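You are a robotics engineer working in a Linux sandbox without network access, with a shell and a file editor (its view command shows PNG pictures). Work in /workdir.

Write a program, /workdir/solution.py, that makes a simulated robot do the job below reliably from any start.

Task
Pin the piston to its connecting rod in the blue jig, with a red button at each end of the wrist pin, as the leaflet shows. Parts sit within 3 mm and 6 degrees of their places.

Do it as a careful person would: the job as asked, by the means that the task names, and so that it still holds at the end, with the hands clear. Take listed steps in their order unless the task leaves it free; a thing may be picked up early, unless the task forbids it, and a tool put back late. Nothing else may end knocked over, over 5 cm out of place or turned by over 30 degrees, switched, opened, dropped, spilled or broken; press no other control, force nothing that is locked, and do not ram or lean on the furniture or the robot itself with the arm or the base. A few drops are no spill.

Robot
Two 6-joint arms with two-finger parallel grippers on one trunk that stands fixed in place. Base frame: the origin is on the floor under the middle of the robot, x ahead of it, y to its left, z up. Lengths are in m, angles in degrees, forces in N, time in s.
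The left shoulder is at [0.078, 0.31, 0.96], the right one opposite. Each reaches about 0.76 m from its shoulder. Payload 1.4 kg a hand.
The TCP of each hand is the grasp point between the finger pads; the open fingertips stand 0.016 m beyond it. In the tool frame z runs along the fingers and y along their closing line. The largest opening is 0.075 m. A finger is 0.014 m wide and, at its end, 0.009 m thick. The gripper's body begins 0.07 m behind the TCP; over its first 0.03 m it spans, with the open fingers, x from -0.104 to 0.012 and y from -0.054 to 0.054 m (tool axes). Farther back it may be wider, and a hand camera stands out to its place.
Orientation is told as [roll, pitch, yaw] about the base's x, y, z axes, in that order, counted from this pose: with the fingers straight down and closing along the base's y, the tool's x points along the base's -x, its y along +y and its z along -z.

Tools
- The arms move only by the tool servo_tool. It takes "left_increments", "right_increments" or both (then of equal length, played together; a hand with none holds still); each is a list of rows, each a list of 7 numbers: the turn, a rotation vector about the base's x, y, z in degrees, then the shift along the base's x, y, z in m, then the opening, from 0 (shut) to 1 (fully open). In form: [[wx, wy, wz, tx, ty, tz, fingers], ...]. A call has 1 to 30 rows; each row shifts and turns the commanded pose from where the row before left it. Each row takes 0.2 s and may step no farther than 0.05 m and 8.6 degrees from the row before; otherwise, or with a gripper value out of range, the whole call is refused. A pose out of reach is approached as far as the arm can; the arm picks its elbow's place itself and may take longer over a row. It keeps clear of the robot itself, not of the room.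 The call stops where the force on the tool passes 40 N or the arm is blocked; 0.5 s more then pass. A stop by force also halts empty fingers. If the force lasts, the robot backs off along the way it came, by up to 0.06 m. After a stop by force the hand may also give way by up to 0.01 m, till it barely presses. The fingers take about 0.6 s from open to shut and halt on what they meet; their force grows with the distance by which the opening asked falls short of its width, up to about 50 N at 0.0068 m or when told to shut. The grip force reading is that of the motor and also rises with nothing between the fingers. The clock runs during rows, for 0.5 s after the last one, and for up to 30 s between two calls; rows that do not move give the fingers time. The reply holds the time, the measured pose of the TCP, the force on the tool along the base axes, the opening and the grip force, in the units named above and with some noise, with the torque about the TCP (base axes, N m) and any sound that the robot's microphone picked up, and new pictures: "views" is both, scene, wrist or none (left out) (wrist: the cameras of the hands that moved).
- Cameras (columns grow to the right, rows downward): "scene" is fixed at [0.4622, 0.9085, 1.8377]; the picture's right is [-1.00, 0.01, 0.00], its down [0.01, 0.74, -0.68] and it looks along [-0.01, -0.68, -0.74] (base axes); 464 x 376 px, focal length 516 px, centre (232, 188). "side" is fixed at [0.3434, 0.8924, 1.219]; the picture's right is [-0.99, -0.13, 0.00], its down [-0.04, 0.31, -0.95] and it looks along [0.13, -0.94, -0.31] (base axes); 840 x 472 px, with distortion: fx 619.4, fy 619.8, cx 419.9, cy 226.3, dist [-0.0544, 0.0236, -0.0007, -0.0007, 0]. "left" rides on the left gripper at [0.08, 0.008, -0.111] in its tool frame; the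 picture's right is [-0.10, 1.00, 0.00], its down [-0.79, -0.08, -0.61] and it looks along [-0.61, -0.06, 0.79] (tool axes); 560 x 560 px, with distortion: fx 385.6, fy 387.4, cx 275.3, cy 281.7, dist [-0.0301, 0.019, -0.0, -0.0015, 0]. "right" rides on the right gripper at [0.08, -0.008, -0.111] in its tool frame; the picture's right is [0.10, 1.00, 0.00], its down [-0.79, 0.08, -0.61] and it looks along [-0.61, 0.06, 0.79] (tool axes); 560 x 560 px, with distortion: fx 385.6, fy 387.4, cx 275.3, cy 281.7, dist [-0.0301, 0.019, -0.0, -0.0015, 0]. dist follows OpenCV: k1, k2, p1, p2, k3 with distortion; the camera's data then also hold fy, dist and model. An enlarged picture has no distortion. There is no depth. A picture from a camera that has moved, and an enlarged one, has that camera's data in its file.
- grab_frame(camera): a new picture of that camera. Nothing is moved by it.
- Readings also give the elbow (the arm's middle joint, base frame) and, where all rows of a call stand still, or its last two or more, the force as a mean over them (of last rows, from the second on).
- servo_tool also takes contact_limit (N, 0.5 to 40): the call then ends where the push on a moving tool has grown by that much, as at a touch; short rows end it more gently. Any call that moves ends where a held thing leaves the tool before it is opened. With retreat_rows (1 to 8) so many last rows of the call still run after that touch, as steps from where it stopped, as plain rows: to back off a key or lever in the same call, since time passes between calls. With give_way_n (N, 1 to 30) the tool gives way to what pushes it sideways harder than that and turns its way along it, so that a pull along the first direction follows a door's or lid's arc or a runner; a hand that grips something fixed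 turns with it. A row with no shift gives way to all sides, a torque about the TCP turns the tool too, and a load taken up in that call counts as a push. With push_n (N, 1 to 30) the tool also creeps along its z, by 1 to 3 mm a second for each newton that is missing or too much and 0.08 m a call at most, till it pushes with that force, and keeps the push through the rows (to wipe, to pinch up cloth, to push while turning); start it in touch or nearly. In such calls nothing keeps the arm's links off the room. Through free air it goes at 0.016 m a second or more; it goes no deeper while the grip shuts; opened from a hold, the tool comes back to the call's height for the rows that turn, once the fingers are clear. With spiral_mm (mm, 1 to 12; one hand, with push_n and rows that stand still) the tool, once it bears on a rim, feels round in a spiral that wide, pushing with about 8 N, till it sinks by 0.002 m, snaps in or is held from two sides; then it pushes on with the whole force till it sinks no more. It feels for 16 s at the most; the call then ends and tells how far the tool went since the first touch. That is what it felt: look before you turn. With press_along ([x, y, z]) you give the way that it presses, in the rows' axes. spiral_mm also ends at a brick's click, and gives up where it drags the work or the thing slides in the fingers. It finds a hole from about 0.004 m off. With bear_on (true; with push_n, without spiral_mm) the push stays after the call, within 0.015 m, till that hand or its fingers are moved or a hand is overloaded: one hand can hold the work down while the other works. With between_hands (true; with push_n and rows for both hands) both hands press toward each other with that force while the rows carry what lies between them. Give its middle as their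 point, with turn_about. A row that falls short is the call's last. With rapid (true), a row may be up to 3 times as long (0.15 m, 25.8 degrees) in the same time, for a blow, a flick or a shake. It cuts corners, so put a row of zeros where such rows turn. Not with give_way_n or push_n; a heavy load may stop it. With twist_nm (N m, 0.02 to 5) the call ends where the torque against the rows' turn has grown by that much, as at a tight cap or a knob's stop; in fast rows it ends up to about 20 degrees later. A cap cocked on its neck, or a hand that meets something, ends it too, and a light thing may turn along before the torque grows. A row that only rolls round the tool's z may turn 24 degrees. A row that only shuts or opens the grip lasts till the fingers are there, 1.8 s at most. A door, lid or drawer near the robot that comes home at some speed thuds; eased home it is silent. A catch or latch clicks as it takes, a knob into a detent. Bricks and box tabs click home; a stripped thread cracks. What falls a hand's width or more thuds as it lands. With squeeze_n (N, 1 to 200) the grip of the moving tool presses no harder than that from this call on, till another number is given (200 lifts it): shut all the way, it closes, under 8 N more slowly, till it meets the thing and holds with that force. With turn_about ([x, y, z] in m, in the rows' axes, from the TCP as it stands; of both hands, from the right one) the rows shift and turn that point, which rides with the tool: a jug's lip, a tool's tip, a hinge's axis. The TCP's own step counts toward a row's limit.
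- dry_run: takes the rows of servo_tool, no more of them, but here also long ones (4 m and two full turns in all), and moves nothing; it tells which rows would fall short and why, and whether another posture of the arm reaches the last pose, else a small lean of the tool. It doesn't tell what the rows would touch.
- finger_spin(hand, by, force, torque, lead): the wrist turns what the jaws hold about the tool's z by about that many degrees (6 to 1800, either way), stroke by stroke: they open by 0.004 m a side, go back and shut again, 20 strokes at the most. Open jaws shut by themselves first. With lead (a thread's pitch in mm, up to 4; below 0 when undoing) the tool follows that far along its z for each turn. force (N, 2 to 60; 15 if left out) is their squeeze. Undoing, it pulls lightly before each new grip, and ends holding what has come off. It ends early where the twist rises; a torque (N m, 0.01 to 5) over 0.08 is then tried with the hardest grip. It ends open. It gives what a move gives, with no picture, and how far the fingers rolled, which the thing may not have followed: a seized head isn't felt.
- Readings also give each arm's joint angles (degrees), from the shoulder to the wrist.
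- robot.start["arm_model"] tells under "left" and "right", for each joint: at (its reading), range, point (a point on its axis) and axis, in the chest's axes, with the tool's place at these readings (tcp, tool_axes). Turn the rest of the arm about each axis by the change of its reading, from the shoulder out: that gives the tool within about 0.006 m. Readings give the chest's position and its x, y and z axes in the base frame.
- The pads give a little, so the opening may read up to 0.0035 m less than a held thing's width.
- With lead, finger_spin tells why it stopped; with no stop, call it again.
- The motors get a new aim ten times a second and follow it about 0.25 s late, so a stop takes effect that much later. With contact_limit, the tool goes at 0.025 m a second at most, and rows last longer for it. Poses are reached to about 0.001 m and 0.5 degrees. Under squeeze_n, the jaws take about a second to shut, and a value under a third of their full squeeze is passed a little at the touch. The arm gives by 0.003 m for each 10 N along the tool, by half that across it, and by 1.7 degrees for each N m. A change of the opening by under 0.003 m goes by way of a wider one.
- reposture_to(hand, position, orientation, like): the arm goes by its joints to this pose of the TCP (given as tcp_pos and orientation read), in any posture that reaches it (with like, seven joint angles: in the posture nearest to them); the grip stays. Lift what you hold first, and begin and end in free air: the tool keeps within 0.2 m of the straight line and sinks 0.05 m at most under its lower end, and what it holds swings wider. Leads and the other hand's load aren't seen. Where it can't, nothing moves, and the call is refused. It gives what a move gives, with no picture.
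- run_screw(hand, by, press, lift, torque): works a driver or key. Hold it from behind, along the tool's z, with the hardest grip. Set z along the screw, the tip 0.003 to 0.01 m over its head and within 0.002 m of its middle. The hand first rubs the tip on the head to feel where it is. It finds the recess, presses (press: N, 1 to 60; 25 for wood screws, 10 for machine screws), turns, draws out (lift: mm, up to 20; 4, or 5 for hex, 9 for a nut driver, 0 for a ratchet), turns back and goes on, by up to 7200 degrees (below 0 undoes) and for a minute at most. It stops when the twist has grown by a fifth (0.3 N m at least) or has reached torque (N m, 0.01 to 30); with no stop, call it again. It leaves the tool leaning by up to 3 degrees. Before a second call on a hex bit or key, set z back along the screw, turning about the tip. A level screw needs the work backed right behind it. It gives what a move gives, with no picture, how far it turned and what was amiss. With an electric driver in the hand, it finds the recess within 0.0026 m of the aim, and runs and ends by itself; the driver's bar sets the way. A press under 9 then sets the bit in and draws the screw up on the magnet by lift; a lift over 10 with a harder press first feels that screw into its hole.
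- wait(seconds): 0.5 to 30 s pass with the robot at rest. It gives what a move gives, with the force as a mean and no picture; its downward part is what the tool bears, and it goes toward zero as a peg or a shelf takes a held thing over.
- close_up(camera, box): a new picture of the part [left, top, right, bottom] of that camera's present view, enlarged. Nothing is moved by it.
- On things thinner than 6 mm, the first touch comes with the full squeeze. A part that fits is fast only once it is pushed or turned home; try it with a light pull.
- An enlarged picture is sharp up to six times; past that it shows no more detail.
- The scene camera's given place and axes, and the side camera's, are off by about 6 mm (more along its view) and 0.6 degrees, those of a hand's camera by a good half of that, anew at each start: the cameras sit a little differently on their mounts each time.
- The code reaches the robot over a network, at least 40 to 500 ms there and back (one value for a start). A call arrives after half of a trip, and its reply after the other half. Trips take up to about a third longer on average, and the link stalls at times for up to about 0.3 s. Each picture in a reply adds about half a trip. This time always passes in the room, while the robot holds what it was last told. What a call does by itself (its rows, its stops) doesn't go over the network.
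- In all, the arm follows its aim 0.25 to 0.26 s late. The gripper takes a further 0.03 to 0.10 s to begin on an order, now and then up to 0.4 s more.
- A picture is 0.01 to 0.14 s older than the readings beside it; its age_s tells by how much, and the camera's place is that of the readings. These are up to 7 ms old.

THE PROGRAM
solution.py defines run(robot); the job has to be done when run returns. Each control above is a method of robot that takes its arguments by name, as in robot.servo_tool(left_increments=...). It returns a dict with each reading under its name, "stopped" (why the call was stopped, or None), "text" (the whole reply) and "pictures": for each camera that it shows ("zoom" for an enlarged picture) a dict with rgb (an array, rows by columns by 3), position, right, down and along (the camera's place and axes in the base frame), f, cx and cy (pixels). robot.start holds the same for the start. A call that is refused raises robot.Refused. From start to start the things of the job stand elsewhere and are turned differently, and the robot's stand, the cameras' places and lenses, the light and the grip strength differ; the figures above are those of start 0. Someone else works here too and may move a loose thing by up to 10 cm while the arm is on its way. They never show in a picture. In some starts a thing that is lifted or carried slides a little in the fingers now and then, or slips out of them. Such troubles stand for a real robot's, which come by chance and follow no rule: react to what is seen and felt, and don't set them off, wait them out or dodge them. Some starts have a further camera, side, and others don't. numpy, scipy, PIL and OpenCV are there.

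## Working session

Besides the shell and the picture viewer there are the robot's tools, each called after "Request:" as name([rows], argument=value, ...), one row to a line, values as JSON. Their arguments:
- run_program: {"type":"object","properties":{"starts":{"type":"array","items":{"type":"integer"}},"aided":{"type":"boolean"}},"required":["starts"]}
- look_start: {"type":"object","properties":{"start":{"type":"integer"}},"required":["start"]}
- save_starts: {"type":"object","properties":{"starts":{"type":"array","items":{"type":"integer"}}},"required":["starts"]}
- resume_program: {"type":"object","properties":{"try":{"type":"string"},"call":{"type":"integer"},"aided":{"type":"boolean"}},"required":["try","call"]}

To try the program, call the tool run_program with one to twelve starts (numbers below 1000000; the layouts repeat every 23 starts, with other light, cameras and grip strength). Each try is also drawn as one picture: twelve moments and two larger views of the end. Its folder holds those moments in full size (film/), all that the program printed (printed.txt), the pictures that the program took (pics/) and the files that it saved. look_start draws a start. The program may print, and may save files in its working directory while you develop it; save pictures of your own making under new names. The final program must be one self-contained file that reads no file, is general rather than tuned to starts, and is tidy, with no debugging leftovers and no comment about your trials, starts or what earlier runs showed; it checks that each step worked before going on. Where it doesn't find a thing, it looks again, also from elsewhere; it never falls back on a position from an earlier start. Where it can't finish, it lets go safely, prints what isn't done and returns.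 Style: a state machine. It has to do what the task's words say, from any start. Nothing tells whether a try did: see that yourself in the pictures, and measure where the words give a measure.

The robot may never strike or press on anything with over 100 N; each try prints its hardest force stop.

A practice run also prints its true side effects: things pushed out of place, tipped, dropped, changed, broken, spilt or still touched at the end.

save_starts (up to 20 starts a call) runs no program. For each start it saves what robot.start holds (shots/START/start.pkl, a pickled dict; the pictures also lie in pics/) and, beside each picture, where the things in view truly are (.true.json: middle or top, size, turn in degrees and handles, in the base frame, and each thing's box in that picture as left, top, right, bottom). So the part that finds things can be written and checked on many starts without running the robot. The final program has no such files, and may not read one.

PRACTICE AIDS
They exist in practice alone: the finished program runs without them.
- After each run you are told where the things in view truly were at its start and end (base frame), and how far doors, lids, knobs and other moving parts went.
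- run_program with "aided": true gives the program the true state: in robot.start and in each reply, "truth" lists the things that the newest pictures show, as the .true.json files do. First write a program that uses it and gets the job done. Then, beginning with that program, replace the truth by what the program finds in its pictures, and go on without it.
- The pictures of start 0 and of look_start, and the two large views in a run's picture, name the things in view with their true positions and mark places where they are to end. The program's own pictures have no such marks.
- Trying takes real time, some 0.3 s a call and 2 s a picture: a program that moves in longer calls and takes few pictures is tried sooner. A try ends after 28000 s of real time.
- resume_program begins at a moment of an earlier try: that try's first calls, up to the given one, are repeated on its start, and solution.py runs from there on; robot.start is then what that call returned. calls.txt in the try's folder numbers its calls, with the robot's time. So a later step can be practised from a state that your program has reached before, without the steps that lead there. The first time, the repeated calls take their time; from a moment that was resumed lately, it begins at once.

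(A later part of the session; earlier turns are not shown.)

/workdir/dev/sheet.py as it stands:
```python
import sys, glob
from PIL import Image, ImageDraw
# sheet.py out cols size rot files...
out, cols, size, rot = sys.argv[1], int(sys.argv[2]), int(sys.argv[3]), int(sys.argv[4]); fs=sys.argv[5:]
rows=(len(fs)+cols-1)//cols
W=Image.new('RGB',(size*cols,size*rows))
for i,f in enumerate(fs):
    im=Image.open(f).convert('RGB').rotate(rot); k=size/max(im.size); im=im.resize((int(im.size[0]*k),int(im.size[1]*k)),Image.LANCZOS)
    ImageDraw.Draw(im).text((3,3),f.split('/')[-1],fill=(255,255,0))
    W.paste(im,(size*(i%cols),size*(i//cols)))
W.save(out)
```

```bash
cd /workdir && cat src/60_plan.py src/70_job.py
```

```text
# ---------------------------------------------------------------- grips and routes

class Grip:
    """The hand's pose in a thing's frame, and the thing's width between the fingers (mm)."""

    def __init__(self, T, width, cost=0.0):
        self.T, self.width, self.cost = T, width, cost
        self.opening = min(round(width + 16), FULL_OPENING)


def pinch(contact, closing, pointing, depth, width, cost):
    """The grip whose fingertips reach depth beyond a point midway between the pads."""
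    return Grip(pose((contact + (depth - 16) * pointing) * MM, np.c_[np.cross(closing, pointing), closing, pointing]), width, cost)


def fan(contact, closing, depth, width, slants, cost=0.0):
    """Grips from above, slanted about the closing line, with the hand either way round."""
    return [pinch(np.array(contact), g * closing, turn(closing, a) @ -Z, depth, width, cost + (a / 60) ** 2) for a in slants for g in (1, -1)]


def plug_grips(lowest):
    """Grips on a round part that leave it free below the level lowest."""
    grips = []
    for a in (0, 15, 25, 35, 45, 55, 65, 75, 90):
        s, c = np.sin(np.radians(a)), np.cos(np.radians(a))
        depth = np.clip(7 * c / max(s, 0.1), 6, 12)
        grips += fan((0, 0, lowest + depth * c + 7 * s), Y, depth, 23.3, [a])
    return grips


def slants(most):
    return np.arange(-most, most + 1, 10)


def encloses(kind, grip):
    """Whether the hand fits round the thing."""
    balls = hand_balls(round(grip.width + 5))
    return (kind.shape.distance(apply(grip.T, balls[:, :3])) > balls[:, 3]).all()


GRIPS = {BUTTON: plug_grips(-3), PIN: plug_grips(11),
         PISTON: fan((-9.5, 0, 26), X, 12, 57.4, slants(60)) + fan((2, 0, 43), Y, 7, 38.2, range(0, 61, 10), 2),
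         ROD: fan((90, 0, 2), Y, 8, 24.7, slants(40)) + fan((149.2, -37, 3), X, 8, 49.6, range(0, 41, 10), 3)
         + fan((149.2, 37, 3), X, 8, 49.6, range(0, -41, -10), 3)}
LYING = [(turn(Y, 90), yaws(180, 30), 4)]
PARKING = {BUTTON: [(FLAT, [0], 0), (turn(Y, 15), yaws(360, 45), 2)] + LYING, PIN: [(FLAT, [0], 0)] + LYING,
           PISTON: [(turn(X, roll), yaws(360, 30), roll > 0) for roll in (0, 65, 90, 115)], ROD: [(FLAT, yaws(360, 20), 0)]}
HOVER = 0.05


def nearest(kind, T, goal):
    """The pose that looks the same as goal and is turned least from T."""
    if len(kind.twins) > 2:
        return pose(goal[:3, 3], swing(T[:3, 2], np.sign(T[:3, 2] @ goal[:3, 2]) * goal[:3, 2]) @ T[:3, :3])
    return max(goal @ kind.twins, key=lambda twin: np.trace(twin.T[:3, :3] @ T[:3, :3]))


def backed(T, distance):
    """A hand's pose drawn back and up."""
    return moved(T, distance * unit(Z - T[:3, 2]))


def overlap(balls, others):
    """The least distance between two sets of balls."""
    return (cdist(balls[:, :3], others[:, :3]) - balls[:, 3:] - others[:, 3]).min()


class Planner:
    """Chooses grips, places to change grip, places to look from and ways between them."""

    def __init__(self, world):
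        self.world = world

    def clearance(self, balls, skip=()):
        """How far the balls stay from the table and from what stands on it."""
        points, radii = balls[:, :3], balls[:, 3]
        least = min((points[:, 2] - radii).min() - TABLE + 0.002, (self.world.ground.distance(points) - radii).min())
        for thing in self.world.things:
            near = np.linalg.norm(points - apply(thing.T, thing.shape.middle), axis=1) - radii < thing.shape.radius + min(least, 0.04)
            if near.any() and thing not in skip:
                least = min(least, (thing.distance(points[near]) - radii[near]).min())
        return least

    def bulk(self, arm, q):
        """Balls on the arm and on what it holds."""
        if arm.held is None:
            return arm.balls(q)
        corners = arm.held.shape.corners
        corners = apply(arm.pose_at(q) @ arm.held.value, corners[::1 + len(corners) // 70])
        return np.vstack([np.c_[corners, np.zeros(len(corners))], arm.balls(q)])

    # ------------------------------------------------------------ from grip to grip

    def parking(self, thing):
        """Poses on bare table in which the thing could be put down, with their costs."""
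        kind, ground = thing.kind, self.world.ground
        free = ground.bare & ground.open & ~ground.footprints([t for t in self.world.things if t is not thing])
        room = ndimage.distance_transform_edt(np.pad(free, 1))[1:-1, 1:-1] * CELL
        cells, spots = lattice(*REGION, CELL, TABLE), []
        ease = np.minimum(room.ravel() - min(kind.shape.radius, 0.06), 0.06) - 0.1 * abs(cells[:, 0] - 0.42) - 0.03 * abs(cells[:, 1])
        ease[(room.ravel() < min(kind.shape.radius, 0.045) + 0.02) | (cells[:, 0] > 0.66)] = -np.inf
        while len(spots) < 14 and ease.max() > -np.inf:
            spots.append(cells[ease.argmax()])
            ease[np.linalg.norm(cells - spots[-1], axis=1) < 0.07] = -np.inf
        stops, corners = [], kind.shape.corners[::1 + len(kind.shape.corners) // 60]
        for spot, (rest, turns, cost) in itertools.product(spots, PARKING[kind]):
            for yaw in turns:
                R = turn(Z, yaw) @ rest
                T = pose(spot - R @ kind.shape.middle * [1, 1, 0] + kind.height(R) * Z, R)
                margin = ground.read(room, apply(T, corners)).min()
                if margin > 0.018:
                    stops.append((T, cost + 60 * max(0.05 - margin, 0)))
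        return stops

    def cramp(self, arm, thing, T, width, shifts):
        """The cost of having the hand at T and at some shifts from it, for want of room."""
        q, margins = arm.solve(np.array([backed(T, HOVER), backed(T, 0.02)] + [moved(T, shift) for shift in shifts]))
        if margins.min() < 2:
            return np.inf
        least = min(self.clearance(arm.balls(joints, width), [thing]) - spare for joints, spare in zip(q, [0.008, 0.003] + [0] * len(shifts)))
        return np.inf if least < -0.002 else 6 * ramp(least, 0.008, -0.002) ** 2

    def route(self, thing, goal, entry, shunned=()):
        """The easiest legs (arm, grip, pose taken at, pose left at) that bring a thing to its goal.

        It comes in from the shift entry. If an arm holds it, the first leg keeps that grip."""
        arms, kind, grips = self.world.arms, thing.kind, [grip for grip in GRIPS[thing.kind] if encloses(thing.kind, grip)]
        holder = next((arm for arm in arms if arm.held is thing), None)
        if holder:
            grips.append(Grip(inv(thing.value), holder.width))
        poses, fees = (np.array(column) for column in zip((thing.T, 0), (goal, 0), *self.parking(thing)))
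        hands = kind.twins @ np.array([grip.T for grip in grips])[:, None]
        margins = np.array([[arm.solve(T @ hands)[1] for arm in arms] for T in poses])
        slope = (poses[:, None, None, 2] * hands[..., 2]).sum(-1)
        costs = 4 * ramp(margins, 20, 3) ** 2 + np.array([grip.cost for grip in grips])[:, None] + fees[:, None, None, None]
        costs[(margins < 3) | (slope[:, None] > -0.3)] = np.inf
        checked = np.zeros(costs.shape, bool)
        if holder:
            costs[:, :, -1] += np.where(np.array(arms) == holder, 0, np.inf)[:, None]
            costs[0], checked[0] = np.inf, True
            costs[0, arms.index(holder), -1, 0] = 0
        for arm, T in shunned:
            costs[0, arms.index(arm)] += 4 * (np.abs(thing.T @ hands - T).max((2, 3)) < 0.2)
        best = costs.min(3).reshape(len(poses), -1)
        for _ in range(3000):
            legs = self.cheapest(best, bool(holder))
            visits = [(stop, *divmod(hold, len(grips))) for start, end, hold in legs for stop in (start, end)]
            visits = [(*visit, costs[visit].argmin()) for visit in visits]
            fresh = [visit for visit in visits if not checked[visit]]
            if not fresh:
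                return [(arms[a], grips[g], poses[i] @ kind.twins[k], poses[j] @ kind.twins[m])
                        for (i, a, g, k), (j, _, _, m) in zip(visits[::2], visits[1::2])]
            for visit in fresh:
                stop, a, g, k = visit
                width, shifts = (grips[g].width + 10, [entry, 0 * Z]) if stop == 1 else (grips[g].opening, [0 * Z])
                costs[visit] += self.cramp(arms[a], thing, poses[stop] @ hands[g, k], width, shifts)
                checked[visit], best[stop, a * len(grips) + g] = True, costs[stop, a, g].min()
        raise Setback(f'no way was found to bring the {kind.name} to its place')

    @staticmethod
    def cheapest(costs, held):
        """Legs (from stop, to stop, hold) from stop 0 to stop 1, given the cost of each hold at each stop."""
        reached, history, totals = np.r_[0, np.full(len(costs) - 1, np.inf)], [], []
        for _ in range(5):
            taking = reached[:, None] + costs
            leaving = taking.min(0) + costs + 6
            history.append((taking, leaving))
            reached = leaving.min(1)
            totals.append(reached[1])
            reached[:2] = np.inf
            if min(totals) < reached.min(initial=np.inf) + 6:
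                break
        if min(totals) == np.inf:
            raise Setback('no grip that is within reach leads to the jig')
        legs, end = [], 1
        for taking, leaving in history[np.argmin(totals)::-1]:
            hold = leaving[end].argmin()
            legs.insert(0, (taking[:, hold].argmin(), end, hold))
            end = legs[0][0]
        return legs

    # ------------------------------------------------------------ from place to place

    def way(self, arm, goal):
        """Joint positions that lead to goal, and by how much they fall short of the room wanted."""
        other, ends, options = self.world.other(arm), np.array([arm.q, goal]), [[goal]]
        poses = [arm.pose_at(q) for q in ends]
        tucked = arm.solve(stance(arm, *REST))[0] * [0, 1, 1, 1, 1, 0]
        for rise in (0.03, 0.07, 0.12, 0.18):
            top = max(T[2, 3] for T in poses) + rise - 0.03
            raised, margins = arm.solve(np.array([moved(T, np.clip(top - T[2, 3], rise / 2, 0.16) * Z) for T in poses]))
            first, last = np.where(margins[:, None] > 2, raised, ends)
            options += [[first, last, goal], [first, *(tucked + q * [1, 0, 0, 0, 0, 0] for q in ends), last, goal]]
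        blocker, outcomes = self.bulk(other, other.q), []

        def room(q):
            balls = self.bulk(arm, q)
            return min(self.clearance(balls, [arm.held]), overlap(balls, blocker) - 0.015)

        spare = np.array([room(arm.q), max(room(goal), 0)])
        for stations in sorted(options, key=len):
            stations, lack = np.array([arm.q, *stations]), 0.0
            path = np.vstack([np.linspace(a, b, 2 + int(abs(b - a).max() / 0.06))[1:] for a, b in zip(stations, stations[1:])])
            for q in path:
                wanted = min(0.028, *(spare - 0.003 + 0.06 * abs(q - ends).max(1)))
                lack = max(lack, wanted - room(q))
                if lack > min([0.05] + [o[1] for o in outcomes]):
                    break
            outcomes.append((list(stations[1:]), lack))
            if lack == 0:
                break
        return min(outcomes, key=lambda outcome: outcome[1])

    def lookout(self, arm, points, busy=(), shunned=()):
        """Joint positions from which the arm's camera sees the points well, beside the other arm's busy positions."""
        other, focus = self.world.other(arm), points.mean(0)
        blockers = [self.bulk(other, q) for q in busy or [other.q]]
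        screens = [Node(pose(), Balls(other.balls(q)[-65:])) for q in busy] + [Node(other.pose_at(q), other.hand.shape) for q in busy]
        screens += [thing for thing in self.world.things if thing is not other.held]
        spots = np.array(list(itertools.product(yaws(360, 15), (22, 32, 44, 58), (0.24, 0.29, 0.36, 0.45))))
        sights = np.array([turn(Z, course) @ turn(Y, dip) @ X for course, dip, _ in spots])
        poses = np.array([tool((0, 0, 0), course, dip - 70) for course, dip, _ in spots])
        eyes = focus - sights * spots[:, 2:]
        poses[:, :3, 3] = eyes - poses[:, :3, :3] @ arm.camera.value[:3, 3]
        joints, margins = arm.solve(poses)
        costs = 4 * spots[:, 2] + spots[:, 1] / 80 + ramp(margins, 15, 4) + 0.15 * abs(joints - arm.q).max(1) + np.where(margins < 4, np.inf, 0)
        for eye in [apply(other.pose_at(q), other.camera.value[:3, 3]) for q in busy[-1:]] + list(shunned):
            costs += 2.5 * (sights @ unit(focus - eye)) ** 2
        best, choice = np.inf, None
        for i in np.argsort(costs):
            if costs[i] >= best:
                break
            balls = arm.balls(joints[i], FULL_OPENING)
            if self.clearance(balls) > 0.03 and min(overlap(balls, blocker) for blocker in blockers) > 0.05:
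                line = np.linspace(eyes[i], focus, 12)[:-2]
                hidden = np.any([screen.hides(points, eyes[i], 0.0) for screen in screens], 0).mean()
                cost = costs[i] + 3 * hidden + 3 * (self.world.ground.distance(line).min() < 0.005)
                if cost < best:
                    best, choice = cost, joints[i]
        return choice


# ---------------------------------------------------------------- the job

class Step:
    """One picture of the leaflet. Lengths are in mm, from the part's final place back along its way in."""

    def __init__(self, text, kind, in_piston, height, way, nose, mouth, release):
        self.text, self.kind, self.in_piston, self.way = text, kind, in_piston, way
        self.height, self.nose, self.mouth, self.release = height * MM, nose * MM, mouth * MM, release * MM


STEPS = [Step('the first button on the peg', BUTTON, False, 24, Z, 9, 8.9, 0),
         Step('the piston over that button', PISTON, False, 64.8, Z, 49.8, 18, 0),
         Step('the rod between the bosses', ROD, True, -1.1, X, 0, 36.4, 0),
         Step('the pin through piston and rod', PIN, True, -0.3, Z, 31.5, 81.6, 40),
         Step('the second button on the pin', BUTTON, True, 40.2, Z, 9, 18.6, 13)]


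class Job:
    """A state machine: each state is a method that returns the next one."""

    def __init__(self, robot):
        self.world = World(robot)
        self.planner = Planner(self.world)
        self.fitted, self.part, self.arm, self.leg = [], None, None, None
        self.surveys, self.setbacks, self.shunned = 0, 0, []

    def run(self, state):
        while state:
            state = self.attempt(state)

    def attempt(self, state):
        try:
            return state()
        except Setback as trouble:
            print(f'Setback: {trouble}.')
            return None

    @property
    def step(self):
        return STEPS[len(self.fitted)]

    def place(self, step, depth=0.0):
        """Where the step's part belongs, drawn back by depth."""
        T = jig = self.world.jig.T
        if step.in_piston:
            T = nearest(PISTON, jig, self.fitted[1].T)
        return pose(apply(T, step.height * Z), (jig if step.kind is ROD else T)[:3, :3]) @ pose(depth * step.way)

    def offset(self, step, part):
        """How far the part still has to go, how far its nose is off its way, and its tilt."""
        goal = self.place(step)
        T = inv(goal) @ nearest(step.kind, goal, part.T)
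        nose = apply(T, -step.nose * step.way) + step.nose * step.way
        depth = nose @ step.way
        return depth, nose - depth * step.way, np.degrees(np.linalg.norm(rotvec(T[:3, :3])))

    def route(self, part):
        step = self.step
        entry = self.place(step, step.mouth + 0.012)[:3, 3] - self.place(step, step.release)[:3, 3]
        return self.planner.route(part, self.place(step, step.release), entry, self.shunned)

    # ------------------------------------------------------------ moves

    def go(self, arm, q, opening=None):
        """Take the arm to a joint position through free air, with the other arm out of the way."""
        other = self.world.other(arm)
        stations, lack = self.planner.way(arm, q)
        rest = other.solve(stance(other, *REST))[0]
        if lack > 0.004 and other.held is None and abs(other.q - rest).max() > 0.1:
            other.follow(self.planner.way(other, rest)[0])
            stations, lack = self.planner.way(arm, q)
        if lack > 0.025:
            raise Setback(f'the {arm.side} arm has no free way')
        arm.follow(stations, 30 if arm.held is None else 22, opening)

    def go_to(self, arm, T, opening=None):
        q, margin = arm.solve(T)
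        if margin < 0:
            raise Setback(f'the {arm.side} arm cannot reach its aim')
        self.go(arm, q, opening)

    def see(self, *views):
        self.world.doubt(self.part)
        if self.part in self.world.look(*views):
            raise Setback(f'the {self.part.kind.name} is not where it was expected')

    def let_go(self):
        arm, part = self.arm, self.part
        arm.bearing = False
        arm.press((0, 0, 0))
        T = part.T
        arm.set_fingers(round(arm.width) + 12)
        arm.held = None
        self.world.set_down(part, T, spread(2, 3))
        arm.follow([arm.solve(backed(arm.hand.T, d))[0] for d in (0.02, HOVER)], 12)

    # ------------------------------------------------------------ states

    def survey(self):
        world, views = self.world, []
        for arm in world.arms:
            arm.follow([arm.solve(stance(arm, *REST))[0]], opening=FULL_OPENING)
        for arm in world.arms:
            for spot in SURVEYS[self.surveys % len(SURVEYS)]:
                arm.follow([arm.solve(stance(arm, *spot))[0]])
                views.append(world.snapshot(arm))
            arm.follow([arm.solve(stance(arm, *REST))[0]])
        self.surveys += 1
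        world.take_stock(views)
        return self.choose

    def choose(self):
        if len(self.fitted) == len(STEPS):
            return self.finish
        parts = [part for part in self.world.all(self.step.kind) if not part.fitted]
        if not parts:
            raise Setback(f'no {self.step.kind.name} was found')
        self.part = max(parts, key=lambda part: abs(part.T[2, 2]))
        return self.fetch

    def fetch(self):
        world, part = self.world, self.part
        arm, grip, planned, _ = self.route(part)[0]
        self.arm = arm
        self.go_to(arm, backed(planned @ grip.T, HOVER), grip.opening)
        for distance in (0.018, 0, 0, 0, 0):
            self.see(world.picture(arm))
            seen = nearest(part.kind, planned, part.T)
            change, miss = gap(planned, seen), gap(arm.hand.T, seen @ grip.T)
            if np.linalg.norm(change[:3]) > 0.02 or np.linalg.norm(change[3:]) > 0.25:
                arm.nudge(backed(arm.hand.T, 0.03))
                return self.fetch
            if (abs(miss[:3] @ arm.hand.T[:3, :3]) < np.array([1.5, 2.5, 1.5]) * MM).all():
                break
            arm.nudge(backed(seen @ grip.T, distance))
        arm.set_fingers(0)
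        if abs(arm.width + 1.5 - grip.width) > 5:
            raise Setback(f'the fingers missed the {part.kind.name}')
        world.take(arm, part, seen, grip.T)
        arm.follow([arm.solve(moved(arm.hand.T, d * Z))[0] for d in (0.02, HOVER)], 10)
        return self.carry

    def carry(self):
        self.see(self.world.picture(self.arm))
        legs = self.route(self.part)
        self.leg = legs[0]
        return self.park if len(legs) > 1 else self.present

    def park(self):
        arm, part, T = self.arm, self.part, self.leg[3]
        self.go_to(arm, moved(T, HOVER * Z) @ inv(part.value))
        for height in (0.015, 0.002):
            self.see(self.world.picture(arm))
            arm.nudge(moved(nearest(part.kind, part.T, T), height * Z) @ inv(part.value))
        arm.bearing = False
        arm.press(-2 * Z)
        self.let_go()
        self.see(self.world.picture(arm))
        return self.fetch

    def present(self):
        """Bring the part before its place, under the eye of the other arm."""
        arm, part, step = self.arm, self.part, self.step
        other, twin = self.world.other(arm), inv(self.place(step, step.release)) @ self.leg[3]
        hands = [self.place(step, depth) @ twin @ inv(part.value) for depth in (step.mouth + 0.016, step.release)]
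        hands.insert(0, moved(hands[0], 0.025 * Z))
        busy = list(arm.solve(np.array(hands))[0])
        mouth = self.place(step, step.mouth - step.nose)
        self.go(arm, busy[0])
        lookout = self.planner.lookout(other, apply(mouth, np.vstack([ring(circle(0.014, 6), z) for z in (0.002, 0.012)])), busy)
        if lookout is not None:
            self.go(other, lookout, FULL_OPENING)
        return self.seat

    def watch(self):
        focus = self.place(self.step, self.step.mouth - self.step.nose)[:3, 3]
        self.see(*(self.world.picture(arm, focus) for arm in self.world.arms))
        return self.offset(self.step, self.part)

    def aim(self, depth):
        return nearest(self.part.kind, self.part.T, self.place(self.step, depth)) @ inv(self.part.value)

    def seat(self):
        arm, step = self.arm, self.step
        self.watch()
        arm.nudge(self.aim(step.mouth + 0.012))
        self.watch()
        for _ in range(4):
            arm.nudge(self.aim(step.mouth + 0.005))
            depth, aside, tilt = self.watch()
            if np.linalg.norm(aside) < 1.2 * MM and tilt < 1.5:
                break
        for _ in range(10):
            inside = depth < step.mouth - 0.003
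            arm.nudge(self.aim(max(depth - 0.015 if inside else step.mouth - 0.005, step.release - 0.002)), force=0 * Z)
            depth, aside, tilt = self.watch()
            if depth < step.release + 0.0015:
                break
        else:
            raise Setback(f'the {step.kind.name} did not go in')
        self.let_go()
        return self.check

    def check(self):
        depth, aside, tilt = self.watch()
        if abs(depth) > 0.002 or np.linalg.norm(aside) > 0.002 or tilt > 4:
            raise Setback(f'the {self.part.kind.name} does not sit right')
        self.part.fitted = True
        self.fitted.append(self.part)
        return self.choose

    def finish(self):
        for arm in self.world.arms:
            self.go_to(arm, stance(arm, *REST), FULL_OPENING)


def run(robot):
    job = Job(robot)
    job.run(job.survey)
```

```bash
cd /workdir && cat dev/wrap.py dev/mk.sh dev/lg.sh dev/v.py; ls dev runs
```

```text
# ================================================================ development only
import pickle, json, os, time, traceback, io
cv2.setNumThreads(1)
np.set_printoptions(precision=1, suppress=True, linewidth=200)
U6=np.array([1e3,1e3,1e3,57.3,57.3,57.3])
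OPT=json.load(open('/workdir/dev/opt.json'))
LOG=open('log.txt','w',buffering=1)
def log(*a): print(*a,file=LOG)
class Proxy:
    def __init__(s,robot): s.r,s.start,s.n,s.Refused,s.truth,s.t=robot,robot.start,0,robot.Refused,[],0
    def __getattr__(s,name):
        f=getattr(s.r,name)
        def call(**kw):
            s.n+=1; rep=f(**kw); s.t=rep.get('t',s.t); s.last=rep
            if rep.get('pictures') and 'truth' in rep: s.truth=s.truth[-12:]+[(s.n,t) for t in rep['truth']]
            if rep.get('stopped') or 'sound' in rep and rep['sound']: log('   !!',s.n,rep.get('stopped'),rep.get('sound'))
            if name in ('servo_tool','wait'):
                odd=[l for l in rep['text'].split('\n') if l and not l.startswith(('t:','left_','right_','chest','left joints allow','right joints allow','truth'))]
                if odd: log('   TEXT',s.n,' | '.join(odd)[:400])
            return rep
        return call
KINDS={k.name:k for k in (JIG,CRADLE,STRIP,PISTON,ROD,PIN,BUTTON)}
class Pk(pickle.Pickler):
    def persistent_id(s,o):
        if isinstance(o,Proxy): return ('robot',)
        if isinstance(o,Kind): return ('kind',o.name)
        if isinstance(o,Step): return ('step',STEPS.index(o))
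        if isinstance(o,Shape):
            for k in KINDS.values():
                if k.shape is o: return ('shape',k.name)
        if isinstance(o,type) and globals().get(o.__name__) is o and o.__module__==Job.__module__: return ('class',o.__name__)
        if isinstance(o,functools._lru_cache_wrapper): return ('fwd',)
class Un(pickle.Unpickler):
    def persistent_load(s,p):
        return {'robot':lambda:s.robot,'kind':lambda n:KINDS[n],'shape':lambda n:KINDS[n].shape,'class':lambda n:globals()[n],'fwd':lambda:None,'step':lambda i:STEPS[i]}[p[0]](*p[1:])
def thaw(path,robot):
    u=Un(open(path,'rb')); u.robot=robot; job,state,n=u.load()
    robot.start=pickle.load(open(os.path.dirname(path)+'/start.pkl','rb')); robot.n=n
    for a in job.world.arms: a.joints.forward=functools.lru_cache(maxsize=32)(a.chain.forward)
    fresh=Job(robot)
    for k,v in fresh.__dict__.items(): job.__dict__.setdefault(k,v)
    for k,v in fresh.world.__dict__.items(): job.world.__dict__.setdefault(k,v)
    for a,b in zip(job.world.arms,fresh.world.arms):
        for k,v in b.__dict__.items(): a.__dict__.setdefault(k,v)
    return job,state
def overlay(view,things,extra=()):
    im=view.rgb.copy()
    for b in (*things,*extra):
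        o=Outline(view,b,things,500)
        for u in np.rint(o.pixels).astype(int): im[u[1],u[0]]=(0,255,0) if b in things else (255,255,0)
    return im
def true_err(W,b):
    R=W.robot; c=apply(b.T,[{PISTON:-0.0085,ROD:0.0835}.get(b.kind,0),0,0]); ts=[np.array(x['centre']) for n,x in R.truth if n>=R.n-1 and x['name'].endswith(b.kind.name)]
    return min((c-x for x in ts),key=np.linalg.norm)*1e3 if ts else None
def wrapm(cls,name):
    def deco(f):
        old=getattr(cls,name); g=lambda s,*a,**k: f(old,s,*a,**k); g.__name__=name; setattr(cls,name,g)
    return deco
def save_views(W,views,tag=''):
    for i,v in enumerate(views): cv2.imwrite(f'v{W.robot.n:03d}_{i}{tag}.jpg',overlay(v,W.things,[a.hand for a in W.arms if a.camera is v.camera])[::-1,::-1,::-1],[1,88])
@wrapm(World,'look')
def _(old,W,*views):
    t=time.time(); lost=old(W,*views); save_views(W,views)
    log(f'  look #{W.robot.n} {time.time()-t:.1f}s',' '.join(f'{b.kind.name[:3]}{b.quality:.2f}/{b.shown:.1f}' for b in W.things if getattr(b,'shown',0)>0.05),'LOST '+str([b.kind.name for b in lost]) if lost else '',
        *(['err',true_err(W,JOB.part)] if W.robot.truth and JOB.part else []))
    return lost
@wrapm(World,'take_stock')
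def _(old,W,views):
    t=time.time()
    try: old(W,views)
    finally: save_views(W,views,'s')
    log(f'  stock {time.time()-t:.0f}s',*[f'{b.kind.name} {b.p*1e3} up{angle(b.T[:3,2],Z):.0f};' for b in W.things])
@wrapm(Job,'offset')
def _(old,J,step,part):
    r=old(J,step,part); log(f'    offset depth {r[0]*1e3:.1f} (mouth {step.mouth*1e3:.0f}) aside {r[1]*1e3} tilt {r[2]:.1f}'); return r
def tell(T):
    z=T[:3,2]; return '(%.2f %.2f lean %.0f to %.0f%s)'%(T[0,3],T[1,3],angle(z,-Z),heading(z),'' if T[2,0]<0 else ' back')
@wrapm(Planner,'route')
def _(old,P,*a,**k):
    t=time.time(); legs=old(P,*a,**k); log(f'  route {time.time()-t:.1f}s',' | '.join(f'{a.side[0]} w{g.width:.0f} {tell(A@g.T)}->{tell(B@g.T)}' for a,g,A,B in legs)); return legs
@wrapm(Planner,'way')
def _(old,P,arm,q):
    t=time.time(); r=old(P,arm,q); log(f'  way {arm.side[0]} {time.time()-t:.1f}s to {tell(arm.pose_at(q))} n{len(r[0])} lack {r[1]*1e3:.0f}'); return r
@wrapm(Arm,'follow')
def _(old,A,st,*a,**k):
    T=A.pose_at(st[-1]); g0=gap(A.hand.T,T)*U6
    try: old(A,st,*a,**k)
    finally:
        g=gap(A.hand.T,T)*U6; f=k.get('force')
        log(f'  move #{A.robot.n} {A.side[0]} want {g0[:3]} left {g[:3]} {np.linalg.norm(g[3:]):.1f}d bias {np.degrees(A.bias)} F {A.force}',*(['push',np.array(f,float)] if f is not None else []),f'w{A.width:.1f}')
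        DATA.write(json.dumps([A.side,A.q.tolist(),A.aim.tolist(),f is not None,A.held.kind.name if A.bearing else None,A.held.value.tolist() if A.bearing else None,A.force.tolist(),A.robot.last[A.side+'_torque']])+'\n')
DATA=open('moves.txt','w',buffering=1)
@wrapm(Job,'attempt')
def _(old,J,state):
    R=J.world.robot; log(f'== {state.__name__} #{R.n} t={R.t:.0f} cpu={time.process_time():.0f} step {len(J.fitted)}')
    with open(f'cp_{R.n}.pkl','wb') as f: Pk(f).dump((J,state.__name__,R.n))
    if [state.__name__,len(J.fitted)]==OPT.get('stop'): return None
    return old(J,state)
_print=print
def print(*a,**k):
    if 'file' not in k: _print('  >>',*a,file=LOG)
    _print(*a,**k)
def run(robot):
    global JOB
    R=Proxy(robot)
    try:
        if OPT.get('resume'): JOB,state=thaw(OPT['resume'],R)
        else: JOB,state=Job(R),'survey'
        pickle.dump(R.start,open('start.pkl','wb'))
        if OPT.get('script'): exec(open(OPT['script']).read(),globals())
        else: JOB.run(getattr(JOB,OPT.get('state') or state))
    except Exception: log(traceback.format_exc()); _print(traceback.format_exc()[-600:])
    log('end',R.n,R.t,time.process_time())
#!/bin/bash
# mk.sh 'json options'  -> dev build;  mk.sh final -> clean build
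cd /workdir
if [ "$1" = final ]; then cat src/[0-9]*.py > solution.py; else cat src/[0-9]*.py dev/wrap.py > solution.py; echo "${1:-{\}}" > dev/opt.json; fi
python3 -m py_compile solution.py && echo built $(wc -l < solution.py) $(cat dev/opt.json)
#!/bin/bash
# lg.sh RUN from to : compact log between call numbers
awk -v a=${2:-0} -v b=${3:-9999} '{ if (match($0,/#[0-9]+/)) n=substr($0,RSTART+1,RLENGTH-1)+0; if (n>=a && n<=b) print }' /workdir/runs/$1*/log.txt | sed -E 's/ bias \[[^]]*\]//; s/\[ +/[/g; s/ +/ /g; s/\. / /g; s/\.\]/]/g; s/-0 /0 /g' | cut -c1-${W:-170}
import pickle, glob, json, sys, time, os
from PIL import Image
for _f in sorted(glob.glob('/workdir/src/[0-9]*.py')):
    exec(compile(open(_f).read(), _f, 'exec'))
np.set_printoptions(precision=3, suppress=True, linewidth=170)
U6=np.array([1e3,1e3,1e3,57.3,57.3,57.3])
def campose(pic):
    return pose(pic['position'],square_up(np.c_[pic['right'],pic['down'],pic['along']]))
def draw(view, bodies, screens=(), k=1.0, col=(0,255,0), crop=None, im=None):
    if im is None: im=cv2.resize(view.rgb,None,fx=k,fy=k,interpolation=cv2.INTER_CUBIC)
    for b in bodies:
        o=Outline(view,b,screens,1500)
        for u in (o.pixels+0.5)*k-0.5: im[int(round(u[1])),int(round(u[0]))]=col
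    return im
def sheet(ims, cols, out='/workdir/pics/a.png', size=None):
    if size: ims=[cv2.resize(i,None,fx=size/max(i.shape),fy=size/max(i.shape),interpolation=cv2.INTER_AREA) for i in ims]
    w=max(i.shape[1] for i in ims); h=max(i.shape[0] for i in ims)
    W=np.zeros((h*((len(ims)+cols-1)//cols),w*cols,3),np.uint8)
    for n,i in enumerate(ims): W[h*(n//cols):h*(n//cols)+i.shape[0],w*(n%cols):w*(n%cols)+i.shape[1]]=i
    Image.fromarray(W).save(out)
def grid(view, k=1.6, step=50):
    im=cv2.resize(view.rgb,None,fx=k,fy=k,interpolation=cv2.INTER_CUBIC)
    for u in range(0,view.size[0],step):
        for v in range(0,view.size[1],step): cv2.drawMarker(im,(int(u*k),int(v*k)),(255,255,0),0,5)
        cv2.putText(im,str(u),(int(u*k),12),0,0.4,(255,255,0))
    for v in range(0,view.size[1],step): cv2.putText(im,str(v),(0,int(v*k)),0,0.4,(255,255,0))
    return im
def ortho(view, T, x0,x1,y0,y1,z,res=0.25):
    xs,ys=np.meshgrid(np.arange(x0,x1,res),np.arange(y1,y0,-res))
    im=view.sample(view.rgb,view.project(apply(T,np.stack([xs,ys,0*xs+z],-1)*MM))).copy()
    for x in range(int(np.ceil(x0/10))*10,int(x1),10):
        for y in range(int(np.ceil(y0/10))*10,int(y1),10): cv2.drawMarker(im,(int((x-x0)/res),int((y1-y)/res)),(255,255,0),0,3)
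        if x%20==0: cv2.putText(im,str(x),(int((x-x0)/res),10),0,0.35,(255,255,0))
    for y in range(int(np.ceil(y0/20))*20,int(y1),20): cv2.putText(im,str(y),(0,int((y1-y)/res)),0,0.35,(255,255,0))
    return im
def load(run):
    return pickle.load(open(glob.glob(f'/workdir/runs/{run}/log.pkl')[0],'rb'))
dev:
a1.py
a2.py
base.py
big_100.pkl
big_101.pkl
big_102.pkl
big_103.pkl
big_92.pkl
big_93.pkl
big_94.pkl
big_95.pkl
big_96.pkl
big_97.pkl
big_98.pkl
big_99.pkl
cal_100.pkl
cal_101.pkl
cal_102.pkl
cal_103.pkl
cal_92.pkl
cal_93.pkl
cal_94.pkl
cal_95.pkl
cal_96.pkl
cal_97.pkl
cal_98.pkl
cal_99.pkl
calib.pkl
det_92.pkl
det_93.pkl
det_94.pkl
dims.json
e1.py
e10.py
e11.py
e12.py
e2.py
e3.py
e4.py
e5.py
e6.py
e7.py
e8.py
e9.py
fd.py
hands.pkl
items_button.pkl
items_jig.pkl
items_jig2.pkl
items_pin.pkl
items_piston.pkl
items_piston2.pkl
items_rod.pkl
kin.py
lg.sh
look.py
mk.sh
old_fit.py
opt.json
plot.py
pm.py
s1.py
s2.py
sheet.py
start0_model.pkl
t1.py
t10.py
t11.py
t12.py
t13.py
t14.py
t15.py
t16.py
t17.py
t18.py
t19.py
t2.py
t20.py
t21.py
t3.py
t4.py
t5.py
t6.py
t7.py
t8.py
t9.py
true_100.pkl
true_101.pkl
true_102.pkl
true_92.pkl
true_93.pkl
true_94.pkl
true_95.pkl
true_96.pkl
true_97.pkl
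true_98.pkl
true_99.pkl
u1.py
u10.py
u11.py
u2.py
u3.py
u4.py
u5.py
u6.py
u7.py
u8.py
u9.py
v.py
vt.py
w1.py
world_100.pkl
world_101.pkl
world_102.pkl
world_103.pkl
world_92.pkl
world_93.pkl
world_94.pkl
world_95.pkl
world_96.pkl
world_97.pkl
world_98.pkl
world_99.pkl
wrap.py

runs:
001_start0
004_start16
005_start16
006_start13
006_start2
006_start9
007_start11
007_start19
008_start7
009_start11
009_start34
010_start0
010_start7
011_start0
011_start7
012_start0
012_start7
013_start7
014_start100
015_start101
015_start102
015_start103
015_start92
015_start93
015_start94
015_start95
015_start96
015_start97
015_start98
015_start99
016_start100
016_start99
017_start99
018_start99
019_start99
020_start99
021_start99
022_start99
023_start99
024_start100
024_start95
024_start96
024_start99
```

```bash
cd /workdir && ls start0/pics runs/024_start99 | head -100; dev/lg.sh 024_start99 40 200
```

```text
runs/024_start99:
calls.txt
cp_0.pkl
cp_110.pkl
cp_33.pkl
cp_43.pkl
cp_44.pkl
cp_51.pkl
cp_74.pkl
cp_76.pkl
cp_85.pkl
cp_86.pkl
cp_90.pkl
film
film.png
log.txt
moves.txt
pics
printed.txt
solution.py
start.pkl
v033_0s.jpg
v033_1s.jpg
v033_2s.jpg
v033_3s.jpg
v033_4s.jpg
v033_5s.jpg
v033_6s.jpg
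v033_7s.jpg
v037_0.jpg
v039_0.jpg
v041_0.jpg
v044_0.jpg
v053_0.jpg
v053_1.jpg
v056_0.jpg
v056_1.jpg
v059_0.jpg
v059_1.jpg
v062_0.jpg
v062_1.jpg
v065_0.jpg
v065_1.jpg
v068_0.jpg
v068_1.jpg
v071_0.jpg
v071_1.jpg
v076_0.jpg
v076_1.jpg
v079_0.jpg
v081_0.jpg
v083_0.jpg
v086_0.jpg
v092_0.jpg
v092_1.jpg
v095_0.jpg
v095_1.jpg
v098_0.jpg
v098_1.jpg
v101_0.jpg
v101_1.jpg
v104_0.jpg
v104_1.jpg
v107_0.jpg
v107_1.jpg
v112_0.jpg
v112_1.jpg

start0/pics:
000_left.json
000_left.png
000_right.json
000_right.png
000_scene.json
000_scene.png
000_side.json
000_side.png
 move #40 l want [-2.5 -3.1 -20 ] left [-0.1 0.2 -0.4] 0.2d F [0.6 -0.6 -0.3] w39.1
 look #41 0.4s str0.77/0.3 but0.82/1.0 pin0.76/0.4 err [-6.9 3.7 -1.5]
 move #43 l want [0 0 50] left [-0.1 1.3 0.5] 0.6d F [-3.3 1.5 -1.2] w21.8
== carry #43 t=208 cpu=59 step 0
 look #44 1.3s str0.39/0.3 rod0.75/0.4 but0.83/0.7 pin0.76/0.9 err [-6.8 2.8 -3.2]
 route 1.3s l w22 (0.46 0.05 lean 15 to -132)->(0.56 0.18 lean 15 to 75)
== present #44 t=208 cpu=62 step 0
 way l 1.0s to (0.56 0.18 lean 15 to 75) n3 lack 0
 move #48 l want [98.9 129.1 17.8] left [1.6 -1.4 1.9] 0.8d F [-3.9 -0.5 -1.8] w21.8
 way r 0.2s to (0.31 0.05 lean 48 to 30) n1 lack 0
 move #51 r want [96 460.1 -98.2] left [-1.5 1.9 0.5] 0.4d F [1.1 -0.5 -0.1] w75.0
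== seat #51 t=253 cpu=64 step 0
 look #53 1.0s jig0.84/0.4 pis0.82/0.4 but0.83/1.3 err [-8 2.6 -0.3]
 offset depth 49.1 (mouth 9) aside [1.1 -3.1 0 ] tilt 0.7
 move #54 l want [2.9 1.1 -28.2] left [-1.9 -0.2 -3.7] 0.6d F [-6 1.2 -0.8] w21.8
 look #56 0.9s jig0.82/0.4 pis0.82/0.4 but0.84/1.3 err [-9 2.8 -0.4]
 offset depth 24.0 (mouth 9) aside [0.8 1.9 0 ] tilt 1.0
 move #57 l want [-1.5 0.9 -10.1] left [-0.4 0.5 -2.4] 0.4d F [8.6 -2.5 -1.2] w21.8
 look #59 0.8s jig0.77/0.4 pis0.82/0.3 but0.83/1.3 err [-7.9 2.8 -0.3]
 offset depth 15.2 (mouth 9) aside [-0.1 -0.1 0 ] tilt 0.2
 move #60 l want [0.2 -0.1 -11.3] left [0.6 0.3 -2.4] 0.3d F [3.4 -0.4 -0.9] push [0 0 0] w21.8
 look #62 0.6s jig0.72/0.3 pis0.83/0.3 but0.84/1.3 but0.39/0.1 err [-8.8 3.4 -0.6]
 offset depth 6.9 (mouth 9) aside [0.1 0.3 0 ] tilt 0.4
 move #63 l want [-0.2 0 -3 ] left [0.3 0.2 -3 ] 0.2d F [-7.4 2.1 -0.7] push [0 0 0] w21.8
 look #65 0.6s jig0.66/0.3 pis0.83/0.3 but0.84/1.3 but0.33/0.1 err [-8.9 5.6 -0.8]
 offset depth 6.7 (mouth 9) aside [0.7 -0.2 0 ] tilt 0.3
 move #66 l want [0.2 0.7 -2.8] left [1.5 0.6 -0.7] 0.3d F [-3.3 0.3 -1 ] push [0 0 0] w21.8
 look #68 0.7s jig0.69/0.3 pis0.83/0.3 str0.70/0.1 but0.83/1.3 but0.48/0.1 err [-9.3 7 -0.9]
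 offset depth 4.6 (mouth 9) aside [0.3 -0.9 0 ] tilt 0.2
 move #69 l want [1 0.3 -6.6] left [0.5 -0.2 -2.3] 0.2d F [-0.8 0.9 -0.9] push [0 0 0] w21.8
 look #71 0.6s jig0.78/0.3 pis0.82/0.3 str0.76/0.1 but0.84/1.3 but0.62/0.1 err [-10.7 11.1 -0.7]
 offset depth 0.9 (mouth 9) aside [0.1 -0.7 0 ] tilt 0.0
 move #72 l want [0 0 0] left [-0.9 0.5 -4.4] 0.5d F [2.6 -1 -0.9] push [0 0 0] w21.8
 move #74 l want [-1.6 -6.2 49.6] left [0.2 1.4 -2.7] 0.3d F [-4.5 1.6 -0.3] w33.9
== check #74 t=306 cpu=69 step 0
 look #76 1.0s jig0.77/0.4 pis0.81/0.2 but0.82/1.9 but0.53/0.1 err [-9.7 13 -0.1]
 offset depth 0.4 (mouth 9) aside [0.2 0.1 0 ] tilt 1.1
== choose #76 t=306 cpu=70 step 1
== fetch #76 t=306 cpu=70 step 1
 route 1.7s l w57 (0.50 0.36 lean 20 to 94)->(0.55 0.20 lean 20 to 3)
 way l 0.1s to (0.50 0.35 lean 20 to 94) n3 lack 0
 move #78 l want [-48.6 166.6 40.7] left [-1.7 1.2 -4.2] 0.5d F [-5.2 -0.7 0.6] w73.0
 look #79 0.5s pis0.80/1.0 cra0.76/0.5 err [-18.5 11.1 -0.8]
 move #80 l want [-2.1 8.1 -35.7] left [-0.3 -0.1 -3.3] 0.6d F [-3.5 -0.1 -0.6] w73.0
 look #81 0.3s pis0.79/1.0 cra0.74/0.4 err [-18.6 11.3 -0.9]
 move #82 l want [-1.3 3.7 -21 ] left [0.8 0.9 -0.1] 0.3d F [-4.8 0.4 0.2] w73.0
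 look #83 0.3s pis0.78/1.0 cra0.72/0.4 err [-18.6 11.6 -1.2]
 move #85 l want [0 0 50] left [0.7 -0.2 3.6] 0.2d F [4.8 0.7 -4.8] w56.7
== carry #85 t=344 cpu=74 step 1
 look #86 0.3s pis0.78/1.0 cra0.76/0.4 err [-18.2 11.3 -1.2]
 route 0.9s l w57 (0.50 0.36 lean 20 to 97)->(0.55 0.20 lean 20 to 2)
== present #86 t=344 cpu=75 step 1
 way l 0.2s to (0.55 0.20 lean 20 to 2) n3 lack 0
 move #88 l want [54.2 -159.1 29.4] left [1.1 0 4.7] 0.7d F [-0.1 -0.3 -5.5] w56.7
 way r 0.2s to (0.51 0.06 lean 48 to 75) n3 lack 0
 move #90 r want [198.3 15 -46.2] left [5 3.3 -7.2] 1.9d F [-2.4 -1.8 -0.2] w75.0
== seat #90 t=372 cpu=76 step 1
 look #92 0.7s jig0.73/0.4 pis0.79/1.3 but0.84/1.1 err [-12 14.3 -0.3]
 offset depth 54.5 (mouth 18) aside [0.3 -3.6 0 ] tilt 0.8
 move #93 l want [2.8 0.2 -24.5] left [0.7 -0.6 2.1] 0.6d F [-1.7 0.3 -4.6] w56.7
 look #95 0.8s jig0.72/0.3 pis0.79/1.6 but0.82/0.8 err [-12.4 13.9 -0.5]
 offset depth 27.2 (mouth 18) aside [-0.7 -2 0 ] tilt 0.7
 move #96 l want [1.1 -0.2 -4.3] left [0.7 0.8 -1.7] 0.2d F [3.9 -2.4 -5.6] w56.7
 look #98 0.7s jig0.67/0.3 pis0.78/1.7 but0.81/0.5 err [-12.3 14 -1.1]
 offset depth 23.7 (mouth 18) aside [1.6 -1.6 0 ] tilt 0.3
 move #99 l want [1.3 1.5 -0.7] left [0.5 0.5 -1.2] 0.1d F [-3.2 1.3 -5.7] w56.7
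 look #101 0.6s jig0.64/0.3 pis0.79/1.7 but0.81/0.7 err [-12.4 13.7 -0.3]
 offset depth 24.4 (mouth 18) aside [0 -0.5 0 ] tilt 0.1
 move #102 l want [0.5 -0.1 -11.4] left [0 -0.1 -1.2] 0.2d F [-4.2 1.1 -5.2] push [0 0 0] w56.7
 look #104 0.6s jig0.56/0.3 pis0.77/1.8 but0.83/0.3 err [-12 13.7 -1.1]
 offset depth 14.7 (mouth 18) aside [0.2 -0.1 0 ] tilt 0.3
 move #105 l want [0.2 -0.2 -15 ] left [0.6 -1 -0.6] 0.4d F [-1.9 0.8 -4.4] push [0 0 0] w56.7
 look #107 0.7s jig0.56/0.3 pis0.74/1.8 err [-12.2 13.5 -1.6]
 offset depth 0.1 (mouth 18) aside [0.2 -0.6 0 ] tilt 0.4
 move #108 l want [0 0 0] left [1.5 0.1 1 ] 0.4d F [-0.5 0 -0.8] push [0 0 0] w56.7
 move #110 l want [-8.9 -0.3 49.2] left [-2.7 -1.2 -5.8] 0.9d F [1.2 -0.1 0.1] w68.9
== check #110 t=419 cpu=80 step 1
 look #112 0.9s jig0.50/0.2 pis0.78/2.0 err [-12.3 13.9 -1.8]
 offset depth -1.0 (mouth 18) aside [-0.4 -2.5 0 ] tilt 0.4
 >> Setback: the piston does not sit right.
end 112 418.8 80.964017232
```

View /workdir/start0/pics/000_side.png

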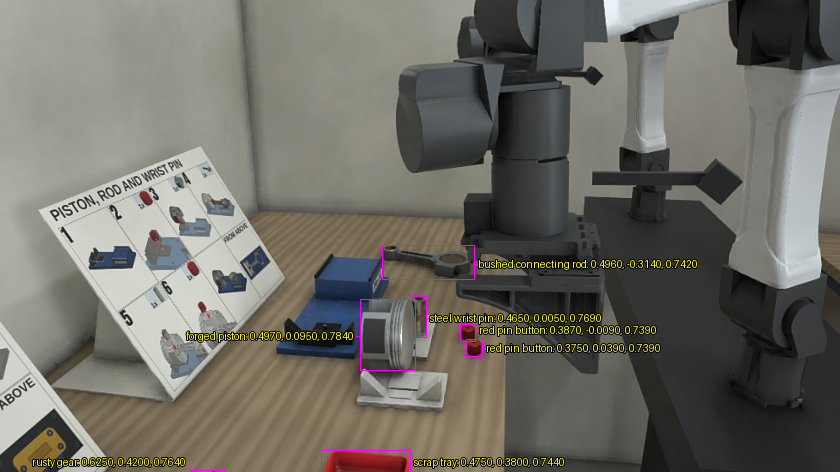

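```bash
cd /workdir && R=runs/024_start99; python3 dev/sheet.py pics/a.png 4 440 0 $R/v053_0.jpg $R/v053_1.jpg $R/v062_0.jpg $R/v062_1.jpg $R/v071_0.jpg $R/v071_1.jpg $R/v076_0.jpg $R/v076_1.jpg $R/v092_0.jpg $R/v092_1.jpg $R/v112_0.jpg $R/v112_1.jpg; cat $R/printed.txt | tail; ls $R/pics | head -20
```

```text
Setback: the piston does not sit right.
000_left.json
000_left.png
000_right.json
000_right.png
000_scene.json
000_scene.png
000_side.json
000_side.png
009_left.json
009_left.png
014_left.json
014_left.png
020_left.json
020_left.png
024_left.json
024_left.png
031_right.json
031_right.png
036_right.json
036_right.png
```

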